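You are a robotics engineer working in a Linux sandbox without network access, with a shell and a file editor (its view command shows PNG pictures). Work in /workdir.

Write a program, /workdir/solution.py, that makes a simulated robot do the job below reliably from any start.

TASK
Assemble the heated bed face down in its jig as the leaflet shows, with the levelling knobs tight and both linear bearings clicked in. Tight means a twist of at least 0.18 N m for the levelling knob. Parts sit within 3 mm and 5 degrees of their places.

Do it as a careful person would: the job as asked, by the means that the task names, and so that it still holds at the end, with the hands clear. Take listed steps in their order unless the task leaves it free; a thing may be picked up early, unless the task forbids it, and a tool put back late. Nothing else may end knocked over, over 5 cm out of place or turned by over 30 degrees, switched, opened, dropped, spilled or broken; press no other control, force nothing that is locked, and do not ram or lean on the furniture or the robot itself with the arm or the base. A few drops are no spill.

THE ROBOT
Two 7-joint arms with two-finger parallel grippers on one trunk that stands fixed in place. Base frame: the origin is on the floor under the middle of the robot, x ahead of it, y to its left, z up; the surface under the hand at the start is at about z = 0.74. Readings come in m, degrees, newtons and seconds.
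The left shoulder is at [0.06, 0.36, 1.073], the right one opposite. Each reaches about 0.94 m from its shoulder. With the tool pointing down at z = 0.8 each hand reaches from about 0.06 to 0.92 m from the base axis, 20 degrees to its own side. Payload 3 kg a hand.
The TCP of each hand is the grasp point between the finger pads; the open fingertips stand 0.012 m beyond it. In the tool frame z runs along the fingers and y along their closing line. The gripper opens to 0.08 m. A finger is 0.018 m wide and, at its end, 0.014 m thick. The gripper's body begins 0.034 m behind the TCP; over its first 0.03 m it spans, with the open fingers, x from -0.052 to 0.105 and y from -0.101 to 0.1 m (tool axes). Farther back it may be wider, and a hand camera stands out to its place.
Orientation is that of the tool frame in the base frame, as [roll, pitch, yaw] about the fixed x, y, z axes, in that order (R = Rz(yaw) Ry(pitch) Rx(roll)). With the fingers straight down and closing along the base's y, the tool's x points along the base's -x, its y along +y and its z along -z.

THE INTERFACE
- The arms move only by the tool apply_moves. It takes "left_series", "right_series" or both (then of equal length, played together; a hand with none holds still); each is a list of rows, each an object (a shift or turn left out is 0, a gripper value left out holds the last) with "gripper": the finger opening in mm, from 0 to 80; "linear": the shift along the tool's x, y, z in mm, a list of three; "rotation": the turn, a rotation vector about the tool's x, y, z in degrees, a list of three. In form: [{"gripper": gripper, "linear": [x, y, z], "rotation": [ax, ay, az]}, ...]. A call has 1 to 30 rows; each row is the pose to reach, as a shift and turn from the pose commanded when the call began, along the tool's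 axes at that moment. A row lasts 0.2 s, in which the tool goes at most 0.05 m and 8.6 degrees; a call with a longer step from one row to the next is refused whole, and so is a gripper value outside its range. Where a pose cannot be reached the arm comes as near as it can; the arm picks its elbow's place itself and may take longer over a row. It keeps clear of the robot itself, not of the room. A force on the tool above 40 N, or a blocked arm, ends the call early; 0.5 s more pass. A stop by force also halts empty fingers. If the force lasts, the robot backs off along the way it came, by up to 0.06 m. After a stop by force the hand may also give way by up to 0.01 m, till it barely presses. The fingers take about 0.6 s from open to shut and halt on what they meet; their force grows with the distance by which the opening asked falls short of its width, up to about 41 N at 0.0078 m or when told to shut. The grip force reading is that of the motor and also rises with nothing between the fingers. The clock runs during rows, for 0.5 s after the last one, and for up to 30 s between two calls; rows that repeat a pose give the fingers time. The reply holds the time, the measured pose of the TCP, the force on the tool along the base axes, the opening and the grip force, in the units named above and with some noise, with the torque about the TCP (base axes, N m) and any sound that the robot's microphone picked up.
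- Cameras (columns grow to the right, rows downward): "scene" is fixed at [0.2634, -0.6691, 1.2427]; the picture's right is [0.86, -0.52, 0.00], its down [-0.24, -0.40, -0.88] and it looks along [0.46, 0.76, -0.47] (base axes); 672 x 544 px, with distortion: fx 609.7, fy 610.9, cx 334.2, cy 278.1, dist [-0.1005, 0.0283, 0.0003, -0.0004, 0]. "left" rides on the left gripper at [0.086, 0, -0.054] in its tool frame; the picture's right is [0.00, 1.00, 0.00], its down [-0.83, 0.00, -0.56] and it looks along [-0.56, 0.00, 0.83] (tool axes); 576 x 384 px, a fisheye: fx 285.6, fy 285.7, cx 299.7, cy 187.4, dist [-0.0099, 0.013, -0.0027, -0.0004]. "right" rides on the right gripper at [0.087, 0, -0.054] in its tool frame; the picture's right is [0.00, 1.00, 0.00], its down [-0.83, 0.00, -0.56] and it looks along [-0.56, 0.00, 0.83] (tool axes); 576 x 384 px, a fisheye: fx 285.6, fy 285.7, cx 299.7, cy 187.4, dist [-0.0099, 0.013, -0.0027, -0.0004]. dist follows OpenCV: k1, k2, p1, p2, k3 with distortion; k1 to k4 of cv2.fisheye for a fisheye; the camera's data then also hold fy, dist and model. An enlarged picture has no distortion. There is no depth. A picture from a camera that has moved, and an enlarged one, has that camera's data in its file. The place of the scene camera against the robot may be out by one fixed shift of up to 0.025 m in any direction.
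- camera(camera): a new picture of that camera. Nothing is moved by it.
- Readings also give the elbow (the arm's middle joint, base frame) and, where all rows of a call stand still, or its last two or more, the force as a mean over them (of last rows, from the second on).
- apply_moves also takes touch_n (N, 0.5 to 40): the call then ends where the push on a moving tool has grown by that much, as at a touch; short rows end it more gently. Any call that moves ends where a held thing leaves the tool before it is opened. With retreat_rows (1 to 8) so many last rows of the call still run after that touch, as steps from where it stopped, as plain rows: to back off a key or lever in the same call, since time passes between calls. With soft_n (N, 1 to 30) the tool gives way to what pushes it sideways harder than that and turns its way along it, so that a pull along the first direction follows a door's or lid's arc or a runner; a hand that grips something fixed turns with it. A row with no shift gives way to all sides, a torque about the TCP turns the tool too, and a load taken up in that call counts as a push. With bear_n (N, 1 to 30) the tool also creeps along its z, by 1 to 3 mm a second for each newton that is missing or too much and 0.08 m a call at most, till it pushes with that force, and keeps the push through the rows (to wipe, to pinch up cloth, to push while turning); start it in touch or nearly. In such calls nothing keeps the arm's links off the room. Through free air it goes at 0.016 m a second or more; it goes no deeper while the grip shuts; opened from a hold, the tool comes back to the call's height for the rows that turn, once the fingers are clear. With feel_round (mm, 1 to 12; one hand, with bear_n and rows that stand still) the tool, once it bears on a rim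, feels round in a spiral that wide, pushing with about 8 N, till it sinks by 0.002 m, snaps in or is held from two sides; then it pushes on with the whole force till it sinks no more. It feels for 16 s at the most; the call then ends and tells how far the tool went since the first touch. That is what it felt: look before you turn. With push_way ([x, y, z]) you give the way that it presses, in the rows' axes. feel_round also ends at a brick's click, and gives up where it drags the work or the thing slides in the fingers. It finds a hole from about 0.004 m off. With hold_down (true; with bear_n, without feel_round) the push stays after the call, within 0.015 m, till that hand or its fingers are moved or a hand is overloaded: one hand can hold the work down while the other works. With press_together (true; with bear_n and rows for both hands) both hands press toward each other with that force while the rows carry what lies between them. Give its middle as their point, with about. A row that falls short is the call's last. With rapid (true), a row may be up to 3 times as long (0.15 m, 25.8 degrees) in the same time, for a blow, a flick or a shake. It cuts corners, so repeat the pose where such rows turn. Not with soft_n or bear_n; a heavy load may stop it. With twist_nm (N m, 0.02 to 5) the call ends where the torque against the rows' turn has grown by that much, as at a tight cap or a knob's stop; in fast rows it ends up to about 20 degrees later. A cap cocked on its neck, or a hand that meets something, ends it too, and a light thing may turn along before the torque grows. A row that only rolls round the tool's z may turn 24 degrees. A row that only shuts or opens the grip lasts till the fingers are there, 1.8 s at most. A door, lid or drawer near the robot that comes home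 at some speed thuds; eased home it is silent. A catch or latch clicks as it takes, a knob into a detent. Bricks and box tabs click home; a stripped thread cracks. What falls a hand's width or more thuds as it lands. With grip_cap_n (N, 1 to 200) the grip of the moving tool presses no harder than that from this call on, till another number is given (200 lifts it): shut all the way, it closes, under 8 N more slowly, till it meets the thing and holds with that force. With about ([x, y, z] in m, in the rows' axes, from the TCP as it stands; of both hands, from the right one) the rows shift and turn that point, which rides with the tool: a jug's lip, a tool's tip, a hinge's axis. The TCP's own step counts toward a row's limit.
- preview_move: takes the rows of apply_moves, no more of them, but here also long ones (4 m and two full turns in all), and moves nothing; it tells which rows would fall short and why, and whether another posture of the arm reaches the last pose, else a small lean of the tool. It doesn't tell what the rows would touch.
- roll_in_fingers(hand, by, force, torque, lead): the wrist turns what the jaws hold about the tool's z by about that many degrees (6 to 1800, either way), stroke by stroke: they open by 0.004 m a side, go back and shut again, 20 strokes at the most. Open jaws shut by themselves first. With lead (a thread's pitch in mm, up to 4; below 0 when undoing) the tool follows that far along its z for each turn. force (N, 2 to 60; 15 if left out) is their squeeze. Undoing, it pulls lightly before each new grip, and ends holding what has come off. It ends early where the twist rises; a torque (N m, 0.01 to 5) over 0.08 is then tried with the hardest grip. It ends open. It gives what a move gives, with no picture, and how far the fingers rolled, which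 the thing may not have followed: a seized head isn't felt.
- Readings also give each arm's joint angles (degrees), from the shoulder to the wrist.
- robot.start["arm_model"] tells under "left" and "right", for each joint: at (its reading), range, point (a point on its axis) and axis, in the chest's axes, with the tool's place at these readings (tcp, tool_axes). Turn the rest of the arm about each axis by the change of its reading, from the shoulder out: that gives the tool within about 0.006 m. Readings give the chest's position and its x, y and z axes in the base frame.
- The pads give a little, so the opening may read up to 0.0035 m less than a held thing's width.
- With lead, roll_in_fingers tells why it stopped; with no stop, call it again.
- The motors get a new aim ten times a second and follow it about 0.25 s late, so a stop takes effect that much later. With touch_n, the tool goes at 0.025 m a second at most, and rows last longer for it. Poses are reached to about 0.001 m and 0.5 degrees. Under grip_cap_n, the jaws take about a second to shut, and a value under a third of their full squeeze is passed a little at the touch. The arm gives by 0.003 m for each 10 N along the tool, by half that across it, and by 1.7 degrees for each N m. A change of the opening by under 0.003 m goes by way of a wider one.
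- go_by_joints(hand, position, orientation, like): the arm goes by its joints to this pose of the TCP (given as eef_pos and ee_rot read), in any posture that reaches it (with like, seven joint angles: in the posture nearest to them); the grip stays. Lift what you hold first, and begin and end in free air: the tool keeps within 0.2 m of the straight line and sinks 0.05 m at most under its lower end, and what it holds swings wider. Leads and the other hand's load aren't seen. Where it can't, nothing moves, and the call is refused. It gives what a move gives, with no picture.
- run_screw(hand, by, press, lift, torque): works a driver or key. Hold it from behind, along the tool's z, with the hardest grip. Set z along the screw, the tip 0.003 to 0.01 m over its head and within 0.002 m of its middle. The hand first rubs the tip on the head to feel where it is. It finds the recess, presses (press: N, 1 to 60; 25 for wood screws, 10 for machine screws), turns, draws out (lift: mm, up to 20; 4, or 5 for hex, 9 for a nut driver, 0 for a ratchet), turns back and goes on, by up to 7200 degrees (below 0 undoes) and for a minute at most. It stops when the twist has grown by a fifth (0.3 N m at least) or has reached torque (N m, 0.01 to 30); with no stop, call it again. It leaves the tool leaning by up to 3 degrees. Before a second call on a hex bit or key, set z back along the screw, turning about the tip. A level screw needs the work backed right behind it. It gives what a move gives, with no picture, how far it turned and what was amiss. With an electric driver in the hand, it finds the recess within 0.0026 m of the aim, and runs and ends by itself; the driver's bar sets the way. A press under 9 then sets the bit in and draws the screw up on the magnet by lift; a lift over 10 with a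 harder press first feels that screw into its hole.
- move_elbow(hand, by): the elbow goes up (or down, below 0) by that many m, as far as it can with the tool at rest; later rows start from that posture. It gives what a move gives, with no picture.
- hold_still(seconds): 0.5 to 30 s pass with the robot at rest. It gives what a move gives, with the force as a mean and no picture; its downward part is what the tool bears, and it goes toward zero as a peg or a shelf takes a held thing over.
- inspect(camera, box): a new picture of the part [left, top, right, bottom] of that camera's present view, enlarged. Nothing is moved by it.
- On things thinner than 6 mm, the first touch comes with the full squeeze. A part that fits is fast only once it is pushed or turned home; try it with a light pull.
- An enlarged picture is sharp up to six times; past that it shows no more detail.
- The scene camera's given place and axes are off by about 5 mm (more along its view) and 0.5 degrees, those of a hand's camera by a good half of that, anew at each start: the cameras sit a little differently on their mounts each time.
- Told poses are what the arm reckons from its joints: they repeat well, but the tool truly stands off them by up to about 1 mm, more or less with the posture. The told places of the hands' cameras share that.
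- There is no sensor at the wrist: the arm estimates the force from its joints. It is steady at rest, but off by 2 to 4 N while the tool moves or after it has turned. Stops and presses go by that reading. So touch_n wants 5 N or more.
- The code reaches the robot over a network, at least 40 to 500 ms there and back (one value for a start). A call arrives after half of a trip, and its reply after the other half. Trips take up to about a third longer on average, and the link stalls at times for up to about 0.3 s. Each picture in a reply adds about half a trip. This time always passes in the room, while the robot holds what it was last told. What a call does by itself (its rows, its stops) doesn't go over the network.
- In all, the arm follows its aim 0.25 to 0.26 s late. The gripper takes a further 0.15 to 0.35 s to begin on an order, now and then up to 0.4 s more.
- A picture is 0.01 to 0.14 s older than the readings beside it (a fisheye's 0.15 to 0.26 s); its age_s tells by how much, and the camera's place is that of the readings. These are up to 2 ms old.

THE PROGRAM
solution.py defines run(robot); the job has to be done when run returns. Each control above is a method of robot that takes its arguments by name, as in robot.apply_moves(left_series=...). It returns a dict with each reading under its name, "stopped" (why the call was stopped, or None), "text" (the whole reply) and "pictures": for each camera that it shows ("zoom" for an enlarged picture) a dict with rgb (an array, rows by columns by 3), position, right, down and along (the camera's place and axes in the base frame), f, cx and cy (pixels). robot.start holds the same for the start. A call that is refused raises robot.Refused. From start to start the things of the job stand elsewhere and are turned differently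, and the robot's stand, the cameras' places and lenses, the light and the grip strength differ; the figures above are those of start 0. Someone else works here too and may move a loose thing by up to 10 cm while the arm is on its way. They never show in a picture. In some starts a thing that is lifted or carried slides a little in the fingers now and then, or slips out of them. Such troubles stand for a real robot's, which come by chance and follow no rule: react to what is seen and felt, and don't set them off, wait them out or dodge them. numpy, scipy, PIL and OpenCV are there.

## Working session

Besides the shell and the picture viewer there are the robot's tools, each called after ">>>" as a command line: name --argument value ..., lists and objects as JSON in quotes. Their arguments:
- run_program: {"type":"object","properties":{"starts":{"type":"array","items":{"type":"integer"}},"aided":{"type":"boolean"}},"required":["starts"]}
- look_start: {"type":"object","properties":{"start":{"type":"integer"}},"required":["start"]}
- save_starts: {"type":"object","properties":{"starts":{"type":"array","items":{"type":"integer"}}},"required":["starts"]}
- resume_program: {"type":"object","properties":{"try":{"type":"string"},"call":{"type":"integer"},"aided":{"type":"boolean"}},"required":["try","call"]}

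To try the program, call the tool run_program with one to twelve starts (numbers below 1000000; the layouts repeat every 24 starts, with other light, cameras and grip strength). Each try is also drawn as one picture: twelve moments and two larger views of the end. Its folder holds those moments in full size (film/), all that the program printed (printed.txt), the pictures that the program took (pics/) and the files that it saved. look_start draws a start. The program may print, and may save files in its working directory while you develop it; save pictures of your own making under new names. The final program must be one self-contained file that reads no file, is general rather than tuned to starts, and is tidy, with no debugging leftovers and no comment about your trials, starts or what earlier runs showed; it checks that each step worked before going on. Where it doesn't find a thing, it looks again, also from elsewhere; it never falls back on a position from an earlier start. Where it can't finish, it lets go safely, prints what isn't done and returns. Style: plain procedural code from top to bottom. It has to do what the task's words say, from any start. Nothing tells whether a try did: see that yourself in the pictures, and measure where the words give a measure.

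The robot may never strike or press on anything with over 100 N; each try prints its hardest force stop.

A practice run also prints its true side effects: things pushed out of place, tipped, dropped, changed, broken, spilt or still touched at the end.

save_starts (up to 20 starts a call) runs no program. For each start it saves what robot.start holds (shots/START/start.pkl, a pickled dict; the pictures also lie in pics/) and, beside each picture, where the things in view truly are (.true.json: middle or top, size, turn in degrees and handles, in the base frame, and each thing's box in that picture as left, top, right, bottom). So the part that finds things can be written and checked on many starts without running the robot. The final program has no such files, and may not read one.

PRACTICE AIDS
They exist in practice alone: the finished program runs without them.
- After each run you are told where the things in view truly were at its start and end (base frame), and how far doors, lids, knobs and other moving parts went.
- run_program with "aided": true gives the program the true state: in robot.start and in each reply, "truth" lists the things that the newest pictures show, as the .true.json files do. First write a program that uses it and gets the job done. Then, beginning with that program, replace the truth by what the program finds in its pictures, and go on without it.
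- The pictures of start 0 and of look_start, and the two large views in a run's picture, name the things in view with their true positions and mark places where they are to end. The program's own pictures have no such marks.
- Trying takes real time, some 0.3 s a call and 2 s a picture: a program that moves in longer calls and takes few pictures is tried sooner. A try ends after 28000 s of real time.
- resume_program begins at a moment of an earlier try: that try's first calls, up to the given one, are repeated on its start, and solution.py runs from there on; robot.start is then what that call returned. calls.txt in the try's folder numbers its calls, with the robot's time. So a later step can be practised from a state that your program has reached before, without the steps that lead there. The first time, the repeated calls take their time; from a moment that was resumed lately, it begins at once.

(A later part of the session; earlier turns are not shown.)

```bash
cd /workdir && ls && wc -l src/*.py && cat build.sh
```

```text
an.py
build.sh
dev
dl.py
ed.py
kn.py
mont.py
off.py
pics
runs
shots
sl.py
solution.py
src
src_v016
src_v018
src_v020
start0
tmp
tr.py
  222 src/a_geometry.py
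  151 src/b_motion.py
  159 src/c_vision.py
  125 src/d_chart.py
  203 src/e_locate.py
  176 src/f_take.py
  221 src/g_fit.py
 1257 total
#!/bin/bash
# usage: build.sh [extra files...]  -> solution.py = src/*.py + extras
cd /workdir; cat src/*.py "$@" > solution.py; python3 -c "import solution"
```

```bash
cd /workdir && cat src/a_geometry.py src/b_motion.py
```

```text
"""Assemble the heated bed in its jig, in the leaflet's order.

The hand cameras first chart the table from above. Each part is then picked out in that chart, located by fitting
the outline of a simple solid to a close picture, taken, measured again in the fingers, lowered into its place and
checked. A part that the fitting hand cannot take as it lies is first set down upright on a free spot.

Lengths are in mm and angles in degrees. A pose is a 4 x 4 matrix, in the base frame unless said otherwise.
"""
from contextlib import suppress
from itertools import product, takewhile
from operator import itemgetter
from types import SimpleNamespace

import cv2
import numpy as np
from numpy.linalg import inv, norm
from scipy.ndimage import gaussian_filter1d, maximum_filter, median_filter, minimum_filter1d
from scipy.spatial.transform import Rotation


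# ---------------------------------------------------------------- poses and solids

def frame(at=(0, 0, 0), yaw=0.0, turn=(0, 0, 0)):
    """The pose at a point, turned by yaw about z and then by a rotation vector."""
    pose = np.eye(4)
    pose[:3, :3] = cv2.Rodrigues(np.radians(np.array(turn, float)))[0] @ cv2.Rodrigues(np.radians([0.0, 0.0, yaw]))[0]
    pose[:3, 3] = at
    return pose


def apply(pose, points):
    return np.asarray(points, float) @ pose[:3, :3].T + pose[:3, 3]


def raised(pose, height):
    return frame((0, 0, height)) @ pose


def turn_of(pose):
    return Rotation.from_matrix(pose[:3, :3]).as_rotvec(degrees=True)


def heading(vector):
    return np.degrees(np.arctan2(vector[1], vector[0]))


def swing(start, end):
    """The shortest rotation vector that takes one direction to another."""
    axis = np.cross(start, end)
    return axis / (norm(axis) + 1e-12) * np.degrees(np.arctan2(norm(axis), np.dot(start, end)))


def tilt(pose):
    return np.degrees(np.arccos(np.clip(pose[2, 2], -1, 1)))


def gripping(point, yaw, lean=0.0, roll=0.0):
    """The tool pose with the pads' ends at a point. A lean above 0 lowers the camera; a roll lowers one finger."""
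    return frame(point, yaw) @ frame(turn=(roll, 0, 0)) @ frame(turn=(0, 180 - lean, 0)) @ frame((0, 0, -7))


def lattice(xs, ys, zs):
    return np.stack(np.meshgrid(xs, ys, zs, indexing='ij'), -1).reshape(-1, 3).astype(float)


def circle(radius, x=0.0, y=0.0, count=48):
    angle = np.arange(count) * 2 * np.pi / count
    return np.c_[x + radius * np.cos(angle), y + radius * np.sin(angle)]


def rectangle(x0, x1, y0, y1, radius=0.0):
    """An anticlockwise loop from the corner (x1, y1) on; a rounded corner has seven points."""
    x0, x1, y0, y1 = x0 + radius, x1 - radius, y0 + radius, y1 - radius
    arc = np.linspace(0, np.pi / 2, 7 if radius else 1)
    return np.array([(x + radius * np.cos(angle), y + radius * np.sin(angle))
                     for k, (x, y) in enumerate([(x1, y1), (x0, y1), (x0, y0), (x1, y0)])
                     for angle in arc + k * np.pi / 2])


def prism(outer, z0, z1, holes=(), turn=(0, 0, 0), spacing=1.0):
    """A solid: its faces, and samples of its edges (point, direction, normals of the two faces that meet there)."""
    loops = [outer] + [hole[::-1] for hole in holes]
    ends = [[np.c_[loop, np.full(len(loop), z)] for loop in loops] for z in (z0, z1)]
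    up = np.array([0.0, 0.0, 1.0])
    faces, edges = list(ends), []
    for low, high in zip(*ends):
        out = np.cross(low - np.roll(low, 1, 0), up)
        out /= norm(out, axis=1, keepdims=True)
        for i in range(len(low)):
            faces.append([[low[i - 1], low[i], high[i], high[i - 1]]])
            for a, b, other in ((low[i - 1], low[i], -up), (high[i - 1], high[i], up),
                                (low[i - 1], high[i - 1], out[i - 1])):
                count = max(1, round(norm(b - a) / spacing))
                edges += [(a + (b - a) * (k + 0.5) / count, (b - a) / norm(b - a), out[i], other)
                          for k in range(count)]
    pose = frame(turn=turn)
    return SimpleNamespace(faces=[[apply(pose, loop) for loop in face] for face in faces], edges=apply(pose, edges))


def union(*solids):
    return SimpleNamespace(faces=[face for solid in solids for face in solid.faces],
                           edges=np.concatenate([solid.edges for solid in solids]))


def lowest(solid, pose):
    return apply(pose, solid.edges[:, 0])[:, 2].min()


def guide_solid():
    """Origin under the screw hole; the pin hole and the cable channel lie toward -x."""
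    plate = rectangle(-36.8, 9.1, -8, 8, 3.2)
    return union(prism(plate, 0, 2.5, [circle(4.5, x, 0, 24) for x in (0, -18)]),
                 prism(plate, 2.5, 3, [circle(2.9, x, 0, 24) for x in (0, -18)]),
                 prism(rectangle(-36.8, -23.2, -7.9, 18.7), 3, 7.8),
                 prism(rectangle(-36.8, -33.6, -7.9, 18.7), 7.8, 13.9),
                 prism(rectangle(-26.4, -23.2, -7.9, 18.7), 7.8, 13.9))


def carriage_solid():
    """The plate alone. Origin under its middle, x along the bearings."""
    bar = rectangle(60, 80, -80, 80, 9)
    half = np.r_[[[60, -50]], bar[14:], bar[:14], [[60, 50]]]
    plate = np.r_[half, -half]
    return union(prism(plate, 0, 2.5, [circle(4.5, x, y, 16) for x, y in SCREWS], spacing=2),
                 prism(plate, 2.5, 3, [circle(3, x, y, 16) for x, y in SCREWS], spacing=2))


def clips_solid():
    """The black bearing clips and the black block on the carriage."""
    boxes = [(13, 23, 26.2, 28.6, 14.5), (13, 23, 45.4, 47.8, 14.5), (13, 23, 28.6, 45.4, 5.6),
             (23, 26, 26.2, 47.8, 9)]
    return union(prism(rectangle(-14.8, 14.8, -6.9, 6.9), 3, 18.6),
                 *[prism(rectangle(*sorted((u * x0, u * x1)), *sorted((v * y0, v * y1))), 3, top)
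                   for (x0, x1, y0, y1, top), u, v in product(boxes, (-1, 1), (-1, 1))])


def knob_solid():
    lobed = circle(19.25 + 0.77 * np.cos(np.arange(96) * np.pi / 4), count=96)
    return union(prism(circle(7, count=24), 0, 3.4), prism(lobed, 3.4, 13))


def pads_solid(gap):
    """What a hand's camera sees of the two black finger pads, in the tool frame."""
    side = np.r_[rectangle(-8.7, 8.7, -9, 12, 5)[:14], [[-8.7, -5.4], [8.7, -5.4]]]
    front = np.r_[side[:7], [[8.6, -5.4], [8.7, -5.4]]]
    return union(*[prism(loop, start, start + thick, turn=(90, 0, 0))
                   for loop, thick in ((side, 7.5), (front, 9.5)) for start in (gap / 2, -gap / 2 - thick)])


def hand_solid(gap):
    """The fingers and the lower edge of the gripper's body, slightly oversize, in the tool frame."""
    finger = np.array([(-12.5, 0), (6, 0), (6, 6), (26, 14), (26, 9), (36, 9), (36, 30), (26, 28), (-12.5, 15)])
    finger = finger + (0, gap / 2 - 0.4)
    return union(prism(finger, -9.5, 9.5, turn=(0, 90, 0), spacing=99),
                 prism(finger[::-1] * (1, -1), -9.5, 9.5, turn=(0, 90, 0), spacing=99),
                 *[prism(rectangle(-20, 0, y, y + 40), -45, -32, spacing=99) for y in range(-100, 100, 40)])


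def hand_points(gap):
    """The points of the fingertips, the gripper's body and the camera that would touch something first."""
    across = np.linspace(-101, 101, 21)
    return np.r_[lattice([-9, -3, 3, 9], np.outer((-1, 1), gap / 2 + np.array([-2, 2, 6, 10, 14])).ravel(), [12]),
                 lattice([-25, 25], across, [-34]), lattice([-53, 35], across, [-46]),
                 lattice([70, 87, 103], range(-20, 21, 10), [-52])]


# ---------------------------------------------------------------- the robot, the bed and the parts

TABLE = 740.0
CRUISE = TABLE + 72                             # a height of the TCP at which a held part clears the assembly
SIDE = {'left': 1, 'right': -1}
OTHER = {'left': 'right', 'right': 'left'}
SHOULDER = {'left': np.array([60.0, 360.0, 1073.0]), 'right': np.array([60.0, -360.0, 1073.0])}
DOWN = frame(turn=(0, 180, 0))                  # fingers down, camera toward the robot
MOUNT = frame((86, 0, -54), 90, (0, -34.2, 0))  # a hand's camera in its tool frame, before calibration
UP = np.array([0.0, 0.0, 1.0])

# The bed's frame lies on the table under its middle, with x toward the leaflet. The first screw has the pin beside it.
SCREWS = [(70, -70), (70, 70), (-70, 70), (-70, -70)]
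SCREW_TOP = 37.0
PITCH, THREAD = 0.8, 4.9    # the screws' pitch, and the height over its seat at which a knob meets the thread
TIGHT = 0.18                # N m
BED = prism(rectangle(-90, 90, -90, 90), 2.9, 3, spacing=2)
BED.edges = BED.edges[abs(BED.edges[:, 0, :2]).min(1) < 54]     # the jig hides the corners

# A colour is (red - green, blue - green) over the brightness, in a picture balanced so that the table is neutral.
GREY, TEAL = (-0.1, 0.29), (-0.55, 0.35)


def kind(name, solid, colour, middle, radius, grips, spins, rests, lean=0.0, tube=False):
    """A kind of part.

    grips lists (point, yaw, width) in the part's frame; it is fitted with the first one, at the given lean.
    spins tells how often it repeats in a turn about z, rests lists the turns in which it can lie besides upright.
    A tube is the same either way up, and the pads' grooves centre it.
    """
    twins = [frame(middle, 360 * k / spins, (flip, 0, 0)) @ frame(-np.array(middle))
             for flip in ((0, 180) if tube else (0,)) for k in range(spins)]
    return SimpleNamespace(name=name, solid=solid, colour=colour, middle=np.array(middle, float), radius=radius,
                           grips=grips, hold=gripping(*grips[0][:2], lean), twins=twins, rests=[(0, 0, 0)] + rests,
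                           tube=tube)


GUIDE = kind('cable guide', guide_solid(), (1.1, 0.05), (-17, 3, 6), 28,
             [((-30, 14.2, 9.8), 90, 13.5), ((-30, 14.2, 9.8), -90, 13.5), ((-30, 5.4, 8), 0, 27),
              ((-30, 5.4, 8), 180, 27)], 1, [(90, 0, 0), (-90, 0, 0), (180, 0, 0), (0, -90, 0)], lean=6)
SHORT_SPACER = kind('short spacer', prism(circle(8), 0.3, 14.7), (-0.33, 1.0), (0, 0, 7.5), 11,
                    [((0, 0, 8), 0, 16)], 24, [(90, 0, 0)], tube=True)
SPACER = kind('spacer', prism(circle(8), 0.3, 17.7), (0.7, -0.52), (0, 0, 9), 12,
              [((0, 0, 11), 0, 16)], 24, [(90, 0, 0)], tube=True)
CARRIAGE = kind('carriage', carriage_solid(), GREY, (0, 0, 3), 110, [((0, 0, 10), 0, 14)], 2, [])
KNOB = kind('knob', knob_solid(), (0.07, -0.72), (0, 0, 8), 21, [((0, 0, 7), 0, 39.5)], 12, [(180, 0, 0), (90, 0, 0)])
BEARING = kind('bearing', prism(circle(7.5), -22.3, 22.3, turn=(0, 90, 0)), (-0.08, 0.22), (0, 0, 0), 24,
               [((0, 0, -1.3), 0, 14.5), ((0, 0, 0), 90, 44.5)], 2, [])
CLIPS = clips_solid()
SEAL = prism(circle(6.3), -22.5, -22.4, turn=(0, 90, 0))    # a bearing's black end, toward the camera when held

job = SimpleNamespace()     # the robot, its latest readings and what has been seen; filled by run()


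class Unfinished(Exception):
    """The job cannot go on; the message tells why."""


# ---------------------------------------------------------------- moving

def send(control, **arguments):
    """Call one of the robot's controls and keep the readings and the sounds of its reply."""
    reply = getattr(job.robot, control)(**arguments)
    job.readings.update(reply)
    job.heard += str(reply.get('heard', ''))
    return reply


def tool(hand):
    pose = frame(np.array(job.readings[hand + '_eef_pos']) * 1000)
    pose[:3, :3] = Rotation.from_euler('xyz', job.readings[hand + '_ee_rot'], degrees=True).as_matrix()
    return pose


def gap(hand):
    return job.readings[hand + '_finger_gap'] * 1000


def holding(hand):
    return gap(hand) > 2 and job.readings[hand + '_finger_force'] > 8


def lean_and_twist(hand, pose):
    """A tool pose's lean from the vertical (a rotation vector) and about the angle that it asks of the last joint."""
    lean = swing(-UP, pose[:3, 2])
    yaw = heading(-(frame(turn=-lean) @ pose)[:3, 0])
    return lean, (SIDE[hand] * (yaw - heading(pose[:3, 3] - SHOULDER[hand])) + 230) % 360 - 230


def strain(hand, pose):
    """How far the last joint is from the middle of its range, in right angles."""
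    return abs(lean_and_twist(hand, pose)[1] + 50) / 90


def stretch(hand, pose):
    """The distance from the shoulder to the wrist's centre that a tool pose needs; 719 mm with a straight arm."""
    shoulder = apply(inv(pose), SHOULDER[hand])
    return np.hypot(norm(shoulder[:2]) - 88, shoulder[2] + 207)


def reachable(hand, pose):
    out = (pose[:3, 3] - SHOULDER[hand])[:2]
    pointing_out = np.degrees(np.arcsin(pose[:2, 2] @ out / norm(out)))     # the sixth joint limits this
    return (240 < stretch(hand, pose) < 717 and -190 < lean_and_twist(hand, pose)[1] < 80
            and pointing_out < (norm(out) - 310) / 6)


def leeway(pose, points):
    """How far some points of the tool frame keep from the leaflets, which lean back from their feet."""
    x, y, z = apply(pose, points).T
    return (np.interp(y, GRID[0, :, 1], job.backdrop) + 0.55 * (z - TABLE) - x).min()


def path(hand, start, goal, step):
    """Tool poses along a straight line, gentle at both ends, turning the way that the last joint allows."""
    (lean0, twist0), (lean1, twist1) = lean_and_twist(hand, start), lean_and_twist(hand, goal)
    yaw0 = heading(start[:3, 3] - SHOULDER[hand]) + SIDE[hand] * twist0
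    yaw1 = heading(goal[:3, 3] - SHOULDER[hand]) + SIDE[hand] * twist1
    shift = goal[:3, 3] - start[:3, 3]
    count = int(max(norm(shift) / step, np.hypot(yaw1 - yaw0, norm(lean1 - lean0)) / 7) + 0.9)
    shares = np.append(np.arange(0.5, count) / count, 1) if count else []
    return [frame(start[:3, 3] + s * shift, yaw0 + s * (yaw1 - yaw0), lean0 + s * (lean1 - lean0)) @ DOWN
            for s in shares]


def play(hand, steps, **options):
    """Go through tool poses and finger openings. Tells whether nothing stopped the hand.

    The rows of a call count from the pose that was last commanded, so that is kept as the hand's aim.
    """
    for first in range(0, len(steps), 30):
        start, rows = job.aim[hand], []
        for step in steps[first:first + 30]:
            if np.ndim(step):
                job.aim[hand] = step
            local = inv(start) @ job.aim[hand]
            rows.append(dict(linear=local[:3, 3].round(4).tolist(), rotation=turn_of(local).round(4).tolist()))
            if not np.ndim(step):
                rows[-1]['gripper'] = float(np.clip(step, 0, 80))
        reply = send('apply_moves', **{hand + '_series': rows}, **options)
        astray = inv(job.aim[hand]) @ tool(hand)
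        if reply['stopped'] or 'out of reach' in reply['text'] or norm(astray[:3, 3]) > 15 or norm(turn_of(astray)) > 4:
            job.aim[hand] = tool(hand)
            return False
    return True


def fly(hand, *goals, step=40.0):
    """Go through free air from pose to pose. There the tool follows its aim, so the reading corrects the aim."""
    poses = [pose for start, goal in zip((tool(hand),) + goals, goals) for pose in path(hand, start, goal, step)]
    poses.append(goals[-1])
    if not all(play(hand, poses[first:first + 24]) for first in range(0, len(poses), 24)):
        return False
    off = inv(goals[-1]) @ tool(hand)
    share = 1.0 if norm(off[:3, 3]) > 1.5 or norm(turn_of(off)) > 1 else 0.35
    job.aim[hand] = goals[-1] @ frame(share * off[:3, 3], turn=share * turn_of(off))
    return True


def creep(hand, goal, touch=10, step=3.5):
    """Go slowly to a tool pose. Tells whether the hand got there without touching anything."""
    return play(hand, path(hand, tool(hand), goal, step) + [goal], touch_n=touch)


def cruising(pose):
    return raised(pose, max(0, CRUISE - pose[2, 3]))


def cross(hand, goal, load=None):
    """Go to a tool pose above all that lies on the table, drawing back from the leaflets where they are in the way."""
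    points = hand_points(80) if load is None else np.r_[hand_points(80), load]
    start, end = cruising(tool(hand)), cruising(goal)
    for back in (0, 50, 100, 160):
        way = [start, frame((-back, 0, 0)) @ start, frame((-back, 0, 0)) @ end, end]
        poses = [pose for a, b in zip(way, way[1:]) for pose in path(hand, a, b, 20)]
        if all(leeway(pose, points) > 8 and stretch(hand, pose) < 718 for pose in poses):
            break
    return fly(hand, *way, goal)


def wound(hand):
    """Whether the upper arm has turned so far about itself that it costs reach."""
    return abs(job.readings[hand + '_joint angles'][2]) > 70


def park(hand):
    place = frame((500, 540 * SIDE[hand], 980)) @ DOWN
    if norm((tool(hand) - place)[:3, 3]) > 20 and cross(hand, place) and wound(hand):
        with suppress(job.robot.Refused):
            send('go_by_joints', hand=hand, position=job.readings[hand + '_eef_pos'],
                 orientation=job.readings[hand + '_ee_rot'], like=[0, 10, 0, 130, 0, 50, 0])
            job.aim[hand] = tool(hand)


def travel(hand, goal, load=None):
    """Get the other hand out of the way and go to a tool pose, with a load given as points in the tool frame."""
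    park(OTHER[hand])
    if load is None and wound(hand):
        park(hand)
    return cross(hand, goal, load)


def let_go(hand, height=55):
    """Take the push off, open a little, rise and open fully."""
    play(hand, [tool(hand), gap(hand) + 4.5])
    fly(hand, raised(job.aim[hand], height), step=14)
    play(hand, [80])
```

```bash
cd /workdir && cat src/c_vision.py src/d_chart.py
```

```text
# ---------------------------------------------------------------- pictures and outlines

def make_view(hand, picture):
    """A picture with its camera's pose and lens, its colours against the table's, and a mask of the hand in it."""
    balanced = cv2.GaussianBlur(np.float32(picture['rgb']), (0, 0), 0.7) / job.wood[hand]
    light = balanced.mean(2) + 0.05
    view = SimpleNamespace(eye=tool(hand) @ job.mount[hand], lens=picture, light=light,
                           colour=(balanced[..., ::2] - balanced[..., 1:2]) / light[..., None])
    view.hidden = cv2.dilate(silhouette(view, hand_solid(gap(hand)), tool(hand)), np.ones((7, 7), np.uint8))
    return view


def look(hand):
    return make_view(hand, send('camera', camera=hand)['pictures'][hand])


def look_at(hand, point, radius):
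    """An enlarged view of what lies within a radius of a point."""
    camera = SimpleNamespace(eye=tool(hand) @ job.mount[hand], lens=job.lens[hand])
    size = np.array(camera.lens['rgb'].shape[1::-1])
    centre = np.clip(project(camera, point), 10, size - 10)
    half = np.clip(camera.lens['f'] * radius / norm(point - camera.eye[:3, 3]), 45, 190)
    box = np.r_[np.maximum(centre - half, 0), np.minimum(centre + half, size)]
    return make_view(hand, send('inspect', camera=hand, box=[int(edge) for edge in box])['pictures']['zoom'])


def project(view, points):
    local, lens = apply(inv(view.eye), points), view.lens
    if lens.get('model') == 'fisheye':
        off = norm(local[..., :2], axis=-1, keepdims=True) + 1e-9
        angle = np.arctan2(off, local[..., 2:])
        flat = local[..., :2] / off * angle * np.polyval([*lens['dist'][::-1], 1], np.minimum(angle, 1.3) ** 2)
    else:
        flat = local[..., :2] / np.maximum(local[..., 2:], 1.0)
    return flat * lens['f'] + (lens['cx'], lens['cy'])


def sample(image, pixels, outside=None):
    """The image's values at an array of pixels; beyond its border the given value, or else the border's own."""
    grid = np.float32(pixels).reshape(len(pixels), -1, 2)
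    border = dict(borderMode=cv2.BORDER_REPLICATE) if outside is None else dict(borderValue=outside)
    return cv2.remap(image, grid, None, cv2.INTER_LINEAR, **border).reshape(pixels.shape[:-1] + image.shape[2:])


def likeness(view, colour):
    """About 1 where the view has that colour, 0 on the table and on other colours."""
    scaled = np.float32(colour) / np.dot(colour, colour)
    along, across = view.colour @ scaled, view.colour @ (scaled[::-1] * (1, -1))
    return np.float32(np.clip(np.minimum(along, 3 - along) - 2 * np.maximum(abs(across) - 0.2, 0), 0, 1))


def dimness(view):
    """About 1 on the bed and 0 on the carriage, which is as grey as the bed but brighter."""
    return np.float32(np.clip((0.85 - view.light) / 0.25, 0, 1))


def darkness(view):
    return np.float32(np.clip(-np.log(view.light + 0.1) / 1.5, 0, 1))


def silhouette(view, solid, pose):
    mask = np.zeros(view.light.shape, np.uint8)
    loops = [loop for face in solid.faces for loop in face]
    pixels = np.clip(project(view, apply(pose, np.concatenate(loops))), -1500, 2000)
    loops = iter(np.split(np.int32(np.round(pixels * 16)), np.cumsum([len(loop) for loop in loops])))
    for face in solid.faces:
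        cv2.fillPoly(mask, [next(loops) for _ in face], 1, shift=4)
    return mask


def hide(view, things):
    """Mask some (part, pose) pairs in a view."""
    for part, pose in things:
        view.hidden |= cv2.dilate(silhouette(view, part.solid, pose), np.ones((11, 11), np.uint8))


def floor_at(spots):
    """The height of the table, the bed or the fitted carriage, whichever is on top at one or more spots."""
    x, y, _ = np.moveaxis(abs(apply(inv(job.bed), spots)), -1, 0)
    carriage = any(part is CARRIAGE for part, _ in job.fitted) & (np.maximum(x, y) < 80) & ((x < 50) | (y > 60))
    return TABLE + 3 * (np.maximum(x, y) < 90) + 21 * carriage


def under_carriage(view, points):
    """Which points the fitted carriage hides in a view."""
    sight, depth = view.eye[:3, 3] - points, TABLE + 23 - points[:, 2]
    return (depth > 3) & (floor_at(points + sight * (depth / sight[:, 2])[:, None]) > TABLE + 3)


def outline(view, solid, pose):
    """The visible samples of a solid's outline: their points on the solid, their pixels and outward normals."""
    point, along, first, second = solid.edges.transpose(1, 0, 2)
    sight = point - apply(inv(pose), view.eye[:3, 3])
    rim = (sight * first).sum(1) * (sight * second).sum(1) < 0
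    point, along, out = point[rim], along[rim], (first + second)[rim]
    pixel = project(view, apply(pose, point))
    normal = (project(view, apply(pose, point + 0.1 * along)) - pixel)[:, ::-1] * (1, -1)
    normal *= np.sign((normal * (project(view, apply(pose, point + 0.1 * out)) - pixel)).sum(1, keepdims=True))
    normal /= norm(normal, axis=1, keepdims=True) + 1e-12
    seen = (sample(silhouette(view, solid, pose), pixel + 2 * normal, 1) == 0) & (sample(view.hidden, pixel, 1) == 0)
    seen &= ~under_carriage(view, apply(pose, point))
    return point[seen], pixel[seen], normal[seen]


def find_steps(image, pixel, normal, span):
    """How far along each normal, within a span, the image drops most steeply, and by how much it drops."""
    stride = max(0.8, span / 6) / 3
    offset = np.arange(-span - 9 * stride, span + 9.1 * stride, stride)
    profile = sample(image, pixel[:, None] + offset[:, None] * normal[:, None])
    drop, offset = -7.5 * gaussian_filter1d(profile, 3, axis=1, order=1)[:, 9:-9], offset[9:-9]
    peak = (drop[:, 1:-1] >= drop[:, :-2]) & (drop[:, 1:-1] > drop[:, 2:])
    rating = np.where(peak, drop[:, 1:-1], 0) * np.exp(-0.7 * (offset[1:-1] / span) ** 2)
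    best = rating.argmax(1) + 1
    before, top, after = (drop[np.arange(len(pixel)), best + k] for k in (-1, 0, 1))
    fine = np.clip(0.5 * (before - after) / np.minimum(before - 2 * top + after, -1e-9), -0.5, 0.5)
    return offset[best] + fine * stride, np.where(rating.max(1) > 0, top, 0)


def fit(sights, solid, guess, axes, doubt, reach):
    """Shift and turn a solid till its outline lies on the edges of what is bright in some (view, image) pairs.

    doubt tells how far the guess may be off along and about the given axes, reach how far in pixels.
    Gives the pose and the share of the outline that found its edge.
    """
    change, doubt = np.zeros(6), np.array(doubt, float) + 1e-6

    def posed(by):
        return axes @ frame(by[:3], turn=by[3:]) @ inv(axes) @ guess

    for span in [s for s in (90, 60, 40, 24, 16, 10, 6, 4, 4) if s <= reach]:
        found = []
        for view, image in sights:
            point, pixel, normal = outline(view, solid, posed(change))
            if len(point):
                moved = np.array([project(view, apply(posed(change + 0.01 * unit), point)) for unit in np.eye(6)])
                found.append((((moved - pixel) * normal).sum(2).T * 100, *find_steps(image, pixel, normal, span)))
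        if not found:
            return guess, 0.0
        slope, miss, drop = (np.concatenate(column) for column in zip(*found))
        trust, step = np.clip((drop - 0.05) / 0.2, 0, 1), np.zeros(6)
        for scale in span * np.array([1, 0.6, 0.4, 0.3, 0.25, 0.25]):
            weighted = slope.T * trust / (1 + ((miss - slope @ step) / scale) ** 2) ** 2 * 400 / len(miss) / span ** 2
            step = np.linalg.solve(weighted @ slope + np.diag(doubt ** -2), weighted @ miss - change / doubt ** 2)
        change += step
    return posed(change), np.mean((abs(miss - slope @ step) < 2.5) & (trust > 0.1))


def calibrate(hand):
    """Correct the place of a hand's camera by where it sees the open finger pads."""
    pose = tool(hand)
    views = [look_at(hand, apply(pose, (0, side * (gap(hand) / 2 + 4), 3)), 22) for side in (-1, 1)]
    for view in views:
        view.hidden[:] = 0
    sights = [(view, -np.log(np.maximum(view.light, 0.3))) for view in views]
    seen, share = fit(sights, pads_solid(gap(hand)), pose, pose, (4, 4, 4, 0.4, 0, 0.4), 90)
    if share > 0.45:
        job.mount[hand] = inv(seen) @ pose @ job.mount[hand]


# ---------------------------------------------------------------- the chart of the table

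CELL = 2.0
GRID = lattice(np.arange(260, 1060, CELL), np.arange(-660, 760, CELL), [TABLE + 5]).reshape(400, -1, 3)
LOOKOUTS = [(400, 150), (690, 150), (690, 430), (400, 450)]     # for the left hand; mirrored for the right


def cells(points):
    """Where points lie in the chart, as pixels."""
    return (np.asarray(points)[..., 1::-1] - GRID[0, 0, 1::-1]) / CELL


def clutter(view):
    """0 on the bare table, 1 on anything else."""
    return np.float32(np.clip(np.maximum(norm(view.colour, axis=-1) / 0.08 - 1.2, 3.5 - 10 * view.light), 0, 1))


def blank_chart():
    """The table from above: its colours, how aslant each spot was seen, and votes on whether it is bare."""
    shape = GRID.shape[:2]
    return SimpleNamespace(colour=np.zeros(shape + (2,), np.float32), light=np.zeros(shape, np.float32),
                           slant=np.full(shape, 2.0), bare=np.zeros(shape))


def paint_chart(view, *held):
    """Enter a view in the chart, leaving out the small fitted parts and a held (part, pose)."""
    hide(view, [(part, pose) for part, pose in job.fitted if part is not CARRIAGE] + list(held))
    pixels, sight, chart = project(view, GRID), GRID - view.eye[:3, 3], job.chart
    seen = (sample(view.hidden, pixels, 1) == 0) & (sight @ view.eye[:3, 2] > 0.55 * norm(sight, axis=2))
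    slant = norm(sight[..., :2], axis=2) / -sight[..., 2]
    fresh = seen & (slant < np.maximum(chart.slant, 0.9))
    chart.colour[fresh] = sample(view.colour, pixels)[fresh]
    chart.light[fresh] = sample(view.light, pixels)[fresh]
    chart.slant[fresh] = slant[fresh]
    chart.bare += (seen & (slant < 2)) * (0.6 - cv2.medianBlur(sample(clutter(view), pixels), 5))


def wipe_chart(view, part, pose):
    """Take a part off the chart, as a view has entered it."""
    mask = sample(silhouette(view, part.solid, pose), project(view, GRID), 0)
    mask = cv2.dilate(mask, cv2.getStructuringElement(cv2.MORPH_ELLIPSE, (5, 5))) > 0
    job.chart.colour[mask], job.chart.light[mask] = 0, 1


def survey():
    """Chart the whole table, each time from other places, and calibrate a camera that still needs it."""
    job.chart, job.surveys = blank_chart(), job.surveys + 1
    shift = frame([(-30, -40, -40), (0, 0, 0), (30, 50, -20)][job.surveys % 3])
    for hand in ('right', 'left'):
        for x, y in LOOKOUTS[::-SIDE[hand]]:
            travel(hand, shift @ frame((x, y * SIDE[hand], 1000)) @ DOWN)
            if job.mount[hand] is MOUNT:
                calibrate(hand)
            paint_chart(look(hand))


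def hover(hand, spot, height, twist=0):
    """Bring a hand as nearly over a spot as it gets."""
    out = (spot - SHOULDER[hand]) * (1, 1, 0)
    for back in range(0, 400, 15):
        pose = frame((*(spot - back * out / norm(out))[:2], TABLE + height), heading(out) + twist * SIDE[hand]) @ DOWN
        if stretch(hand, pose) < 700 and leeway(pose, hand_points(80)) > 15:
            break
    travel(hand, pose)


def glance(hand, spot, height):
    """Look at a spot from above and enter that view in the chart."""
    hover(hand, spot, height)
    view = look(hand)
    paint_chart(view)
    return view


def stand_out(image, mask, margin, weight=2):
    """For each place of a mask's centre, by how much the image is brighter under the mask than in a margin round it."""
    ring = cv2.dilate(mask, cv2.getStructuringElement(cv2.MORPH_ELLIPSE, (2 * margin + 1,) * 2)) - mask
    kernel = mask / max(mask.sum(), 1) - weight * ring / max(ring.sum(), 1)
    return cv2.filter2D(image, -1, np.float32(kernel), borderType=cv2.BORDER_REPLICATE)


def footprint(solid, pose, radius):
    """A solid that lies round the origin, as the chart would show it."""
    half = int(radius / CELL) + 8
    above = SimpleNamespace(eye=frame((0, 0, 1e4), 90, (0, 180, 0)), light=np.zeros((2 * half + 1,) * 2),
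                            lens=dict(f=1e4 / CELL, cx=half, cy=half))
    return silhouette(above, solid, pose)


def spot_bed():
    """The bed's rough pose, by the four corners of its jig, or None."""
    corner = np.array([(106, 106), (62, 106), (62, 91), (91, 91), (91, 62), (106, 62)])
    jig = union(*[prism(corner, 0, 6, turn=(0, 0, yaw), spacing=99) for yaw in (0, 90, 180, 270)])
    yaws, teal = range(-12, 13, 2), likeness(job.chart, TEAL)
    scores = np.array([stand_out(teal, footprint(jig, frame(yaw=yaw), 130), 3) for yaw in yaws])
    k, row, column = np.unravel_index(scores.argmax(), scores.shape)
    return frame((*GRID[row, column, :2], TABLE), yaws[k]) if scores.max() > 0.15 else None


def spot_backdrop():
    """For each column of the chart, the x beyond the bed where the bare table ends for good: the foot of a leaflet."""
    patches = cv2.connectedComponents(np.uint8((job.chart.bare > 0) | (GRID[..., 0] < job.bed[0, 3] + 110)))[1]
    bare = np.uint8(patches == patches[0, 0])
    bare[-1] = 0
    ahead = cv2.dilate(bare, np.ones((65, 1), np.uint8), anchor=(0, 0))
    return minimum_filter1d(median_filter(GRID[ahead.argmin(0), 0, 0], 61), 7)


def spot_parts(part):
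    """The likely places of loose parts of a kind, as (score, point)."""
    image, off_bed = likeness(job.chart, part.colour), abs(apply(inv(job.bed), GRID))[..., :2]
    if part is SPACER:      # the tape in the middle of the bed has its colour
        image[off_bed.max(2) < 13] *= 0.3
    elif part is CARRIAGE:
        image *= 1 - dimness(job.chart) * (off_bed.max(2) < 93)
    elif part is BEARING:   # its sides mirror the table, which leaves a narrow grey streak
        image[off_bed.max(2) < 93] = 0
        image = np.sqrt(cv2.morphologyEx(image, cv2.MORPH_TOPHAT, np.ones((11, 11), np.uint8)))
    turns = [frame(yaw=yaw) @ frame(-part.middle) for yaw in range(0, 360 // len(part.twins), 10)]
    score = np.max([stand_out(image, footprint(part.solid, turn, part.radius), 6) for turn in turns], axis=0)
    score *= (GRID[..., 0] > 325) & (GRID[..., 0] < np.minimum(job.backdrop, 1020) - 4) & (off_bed[..., 1] < 510)
    peaks = np.argwhere((score == maximum_filter(score, part.radius)) & (score > 0.12))
    return [(score[row, column], GRID[row, column]) for row, column in peaks]
```

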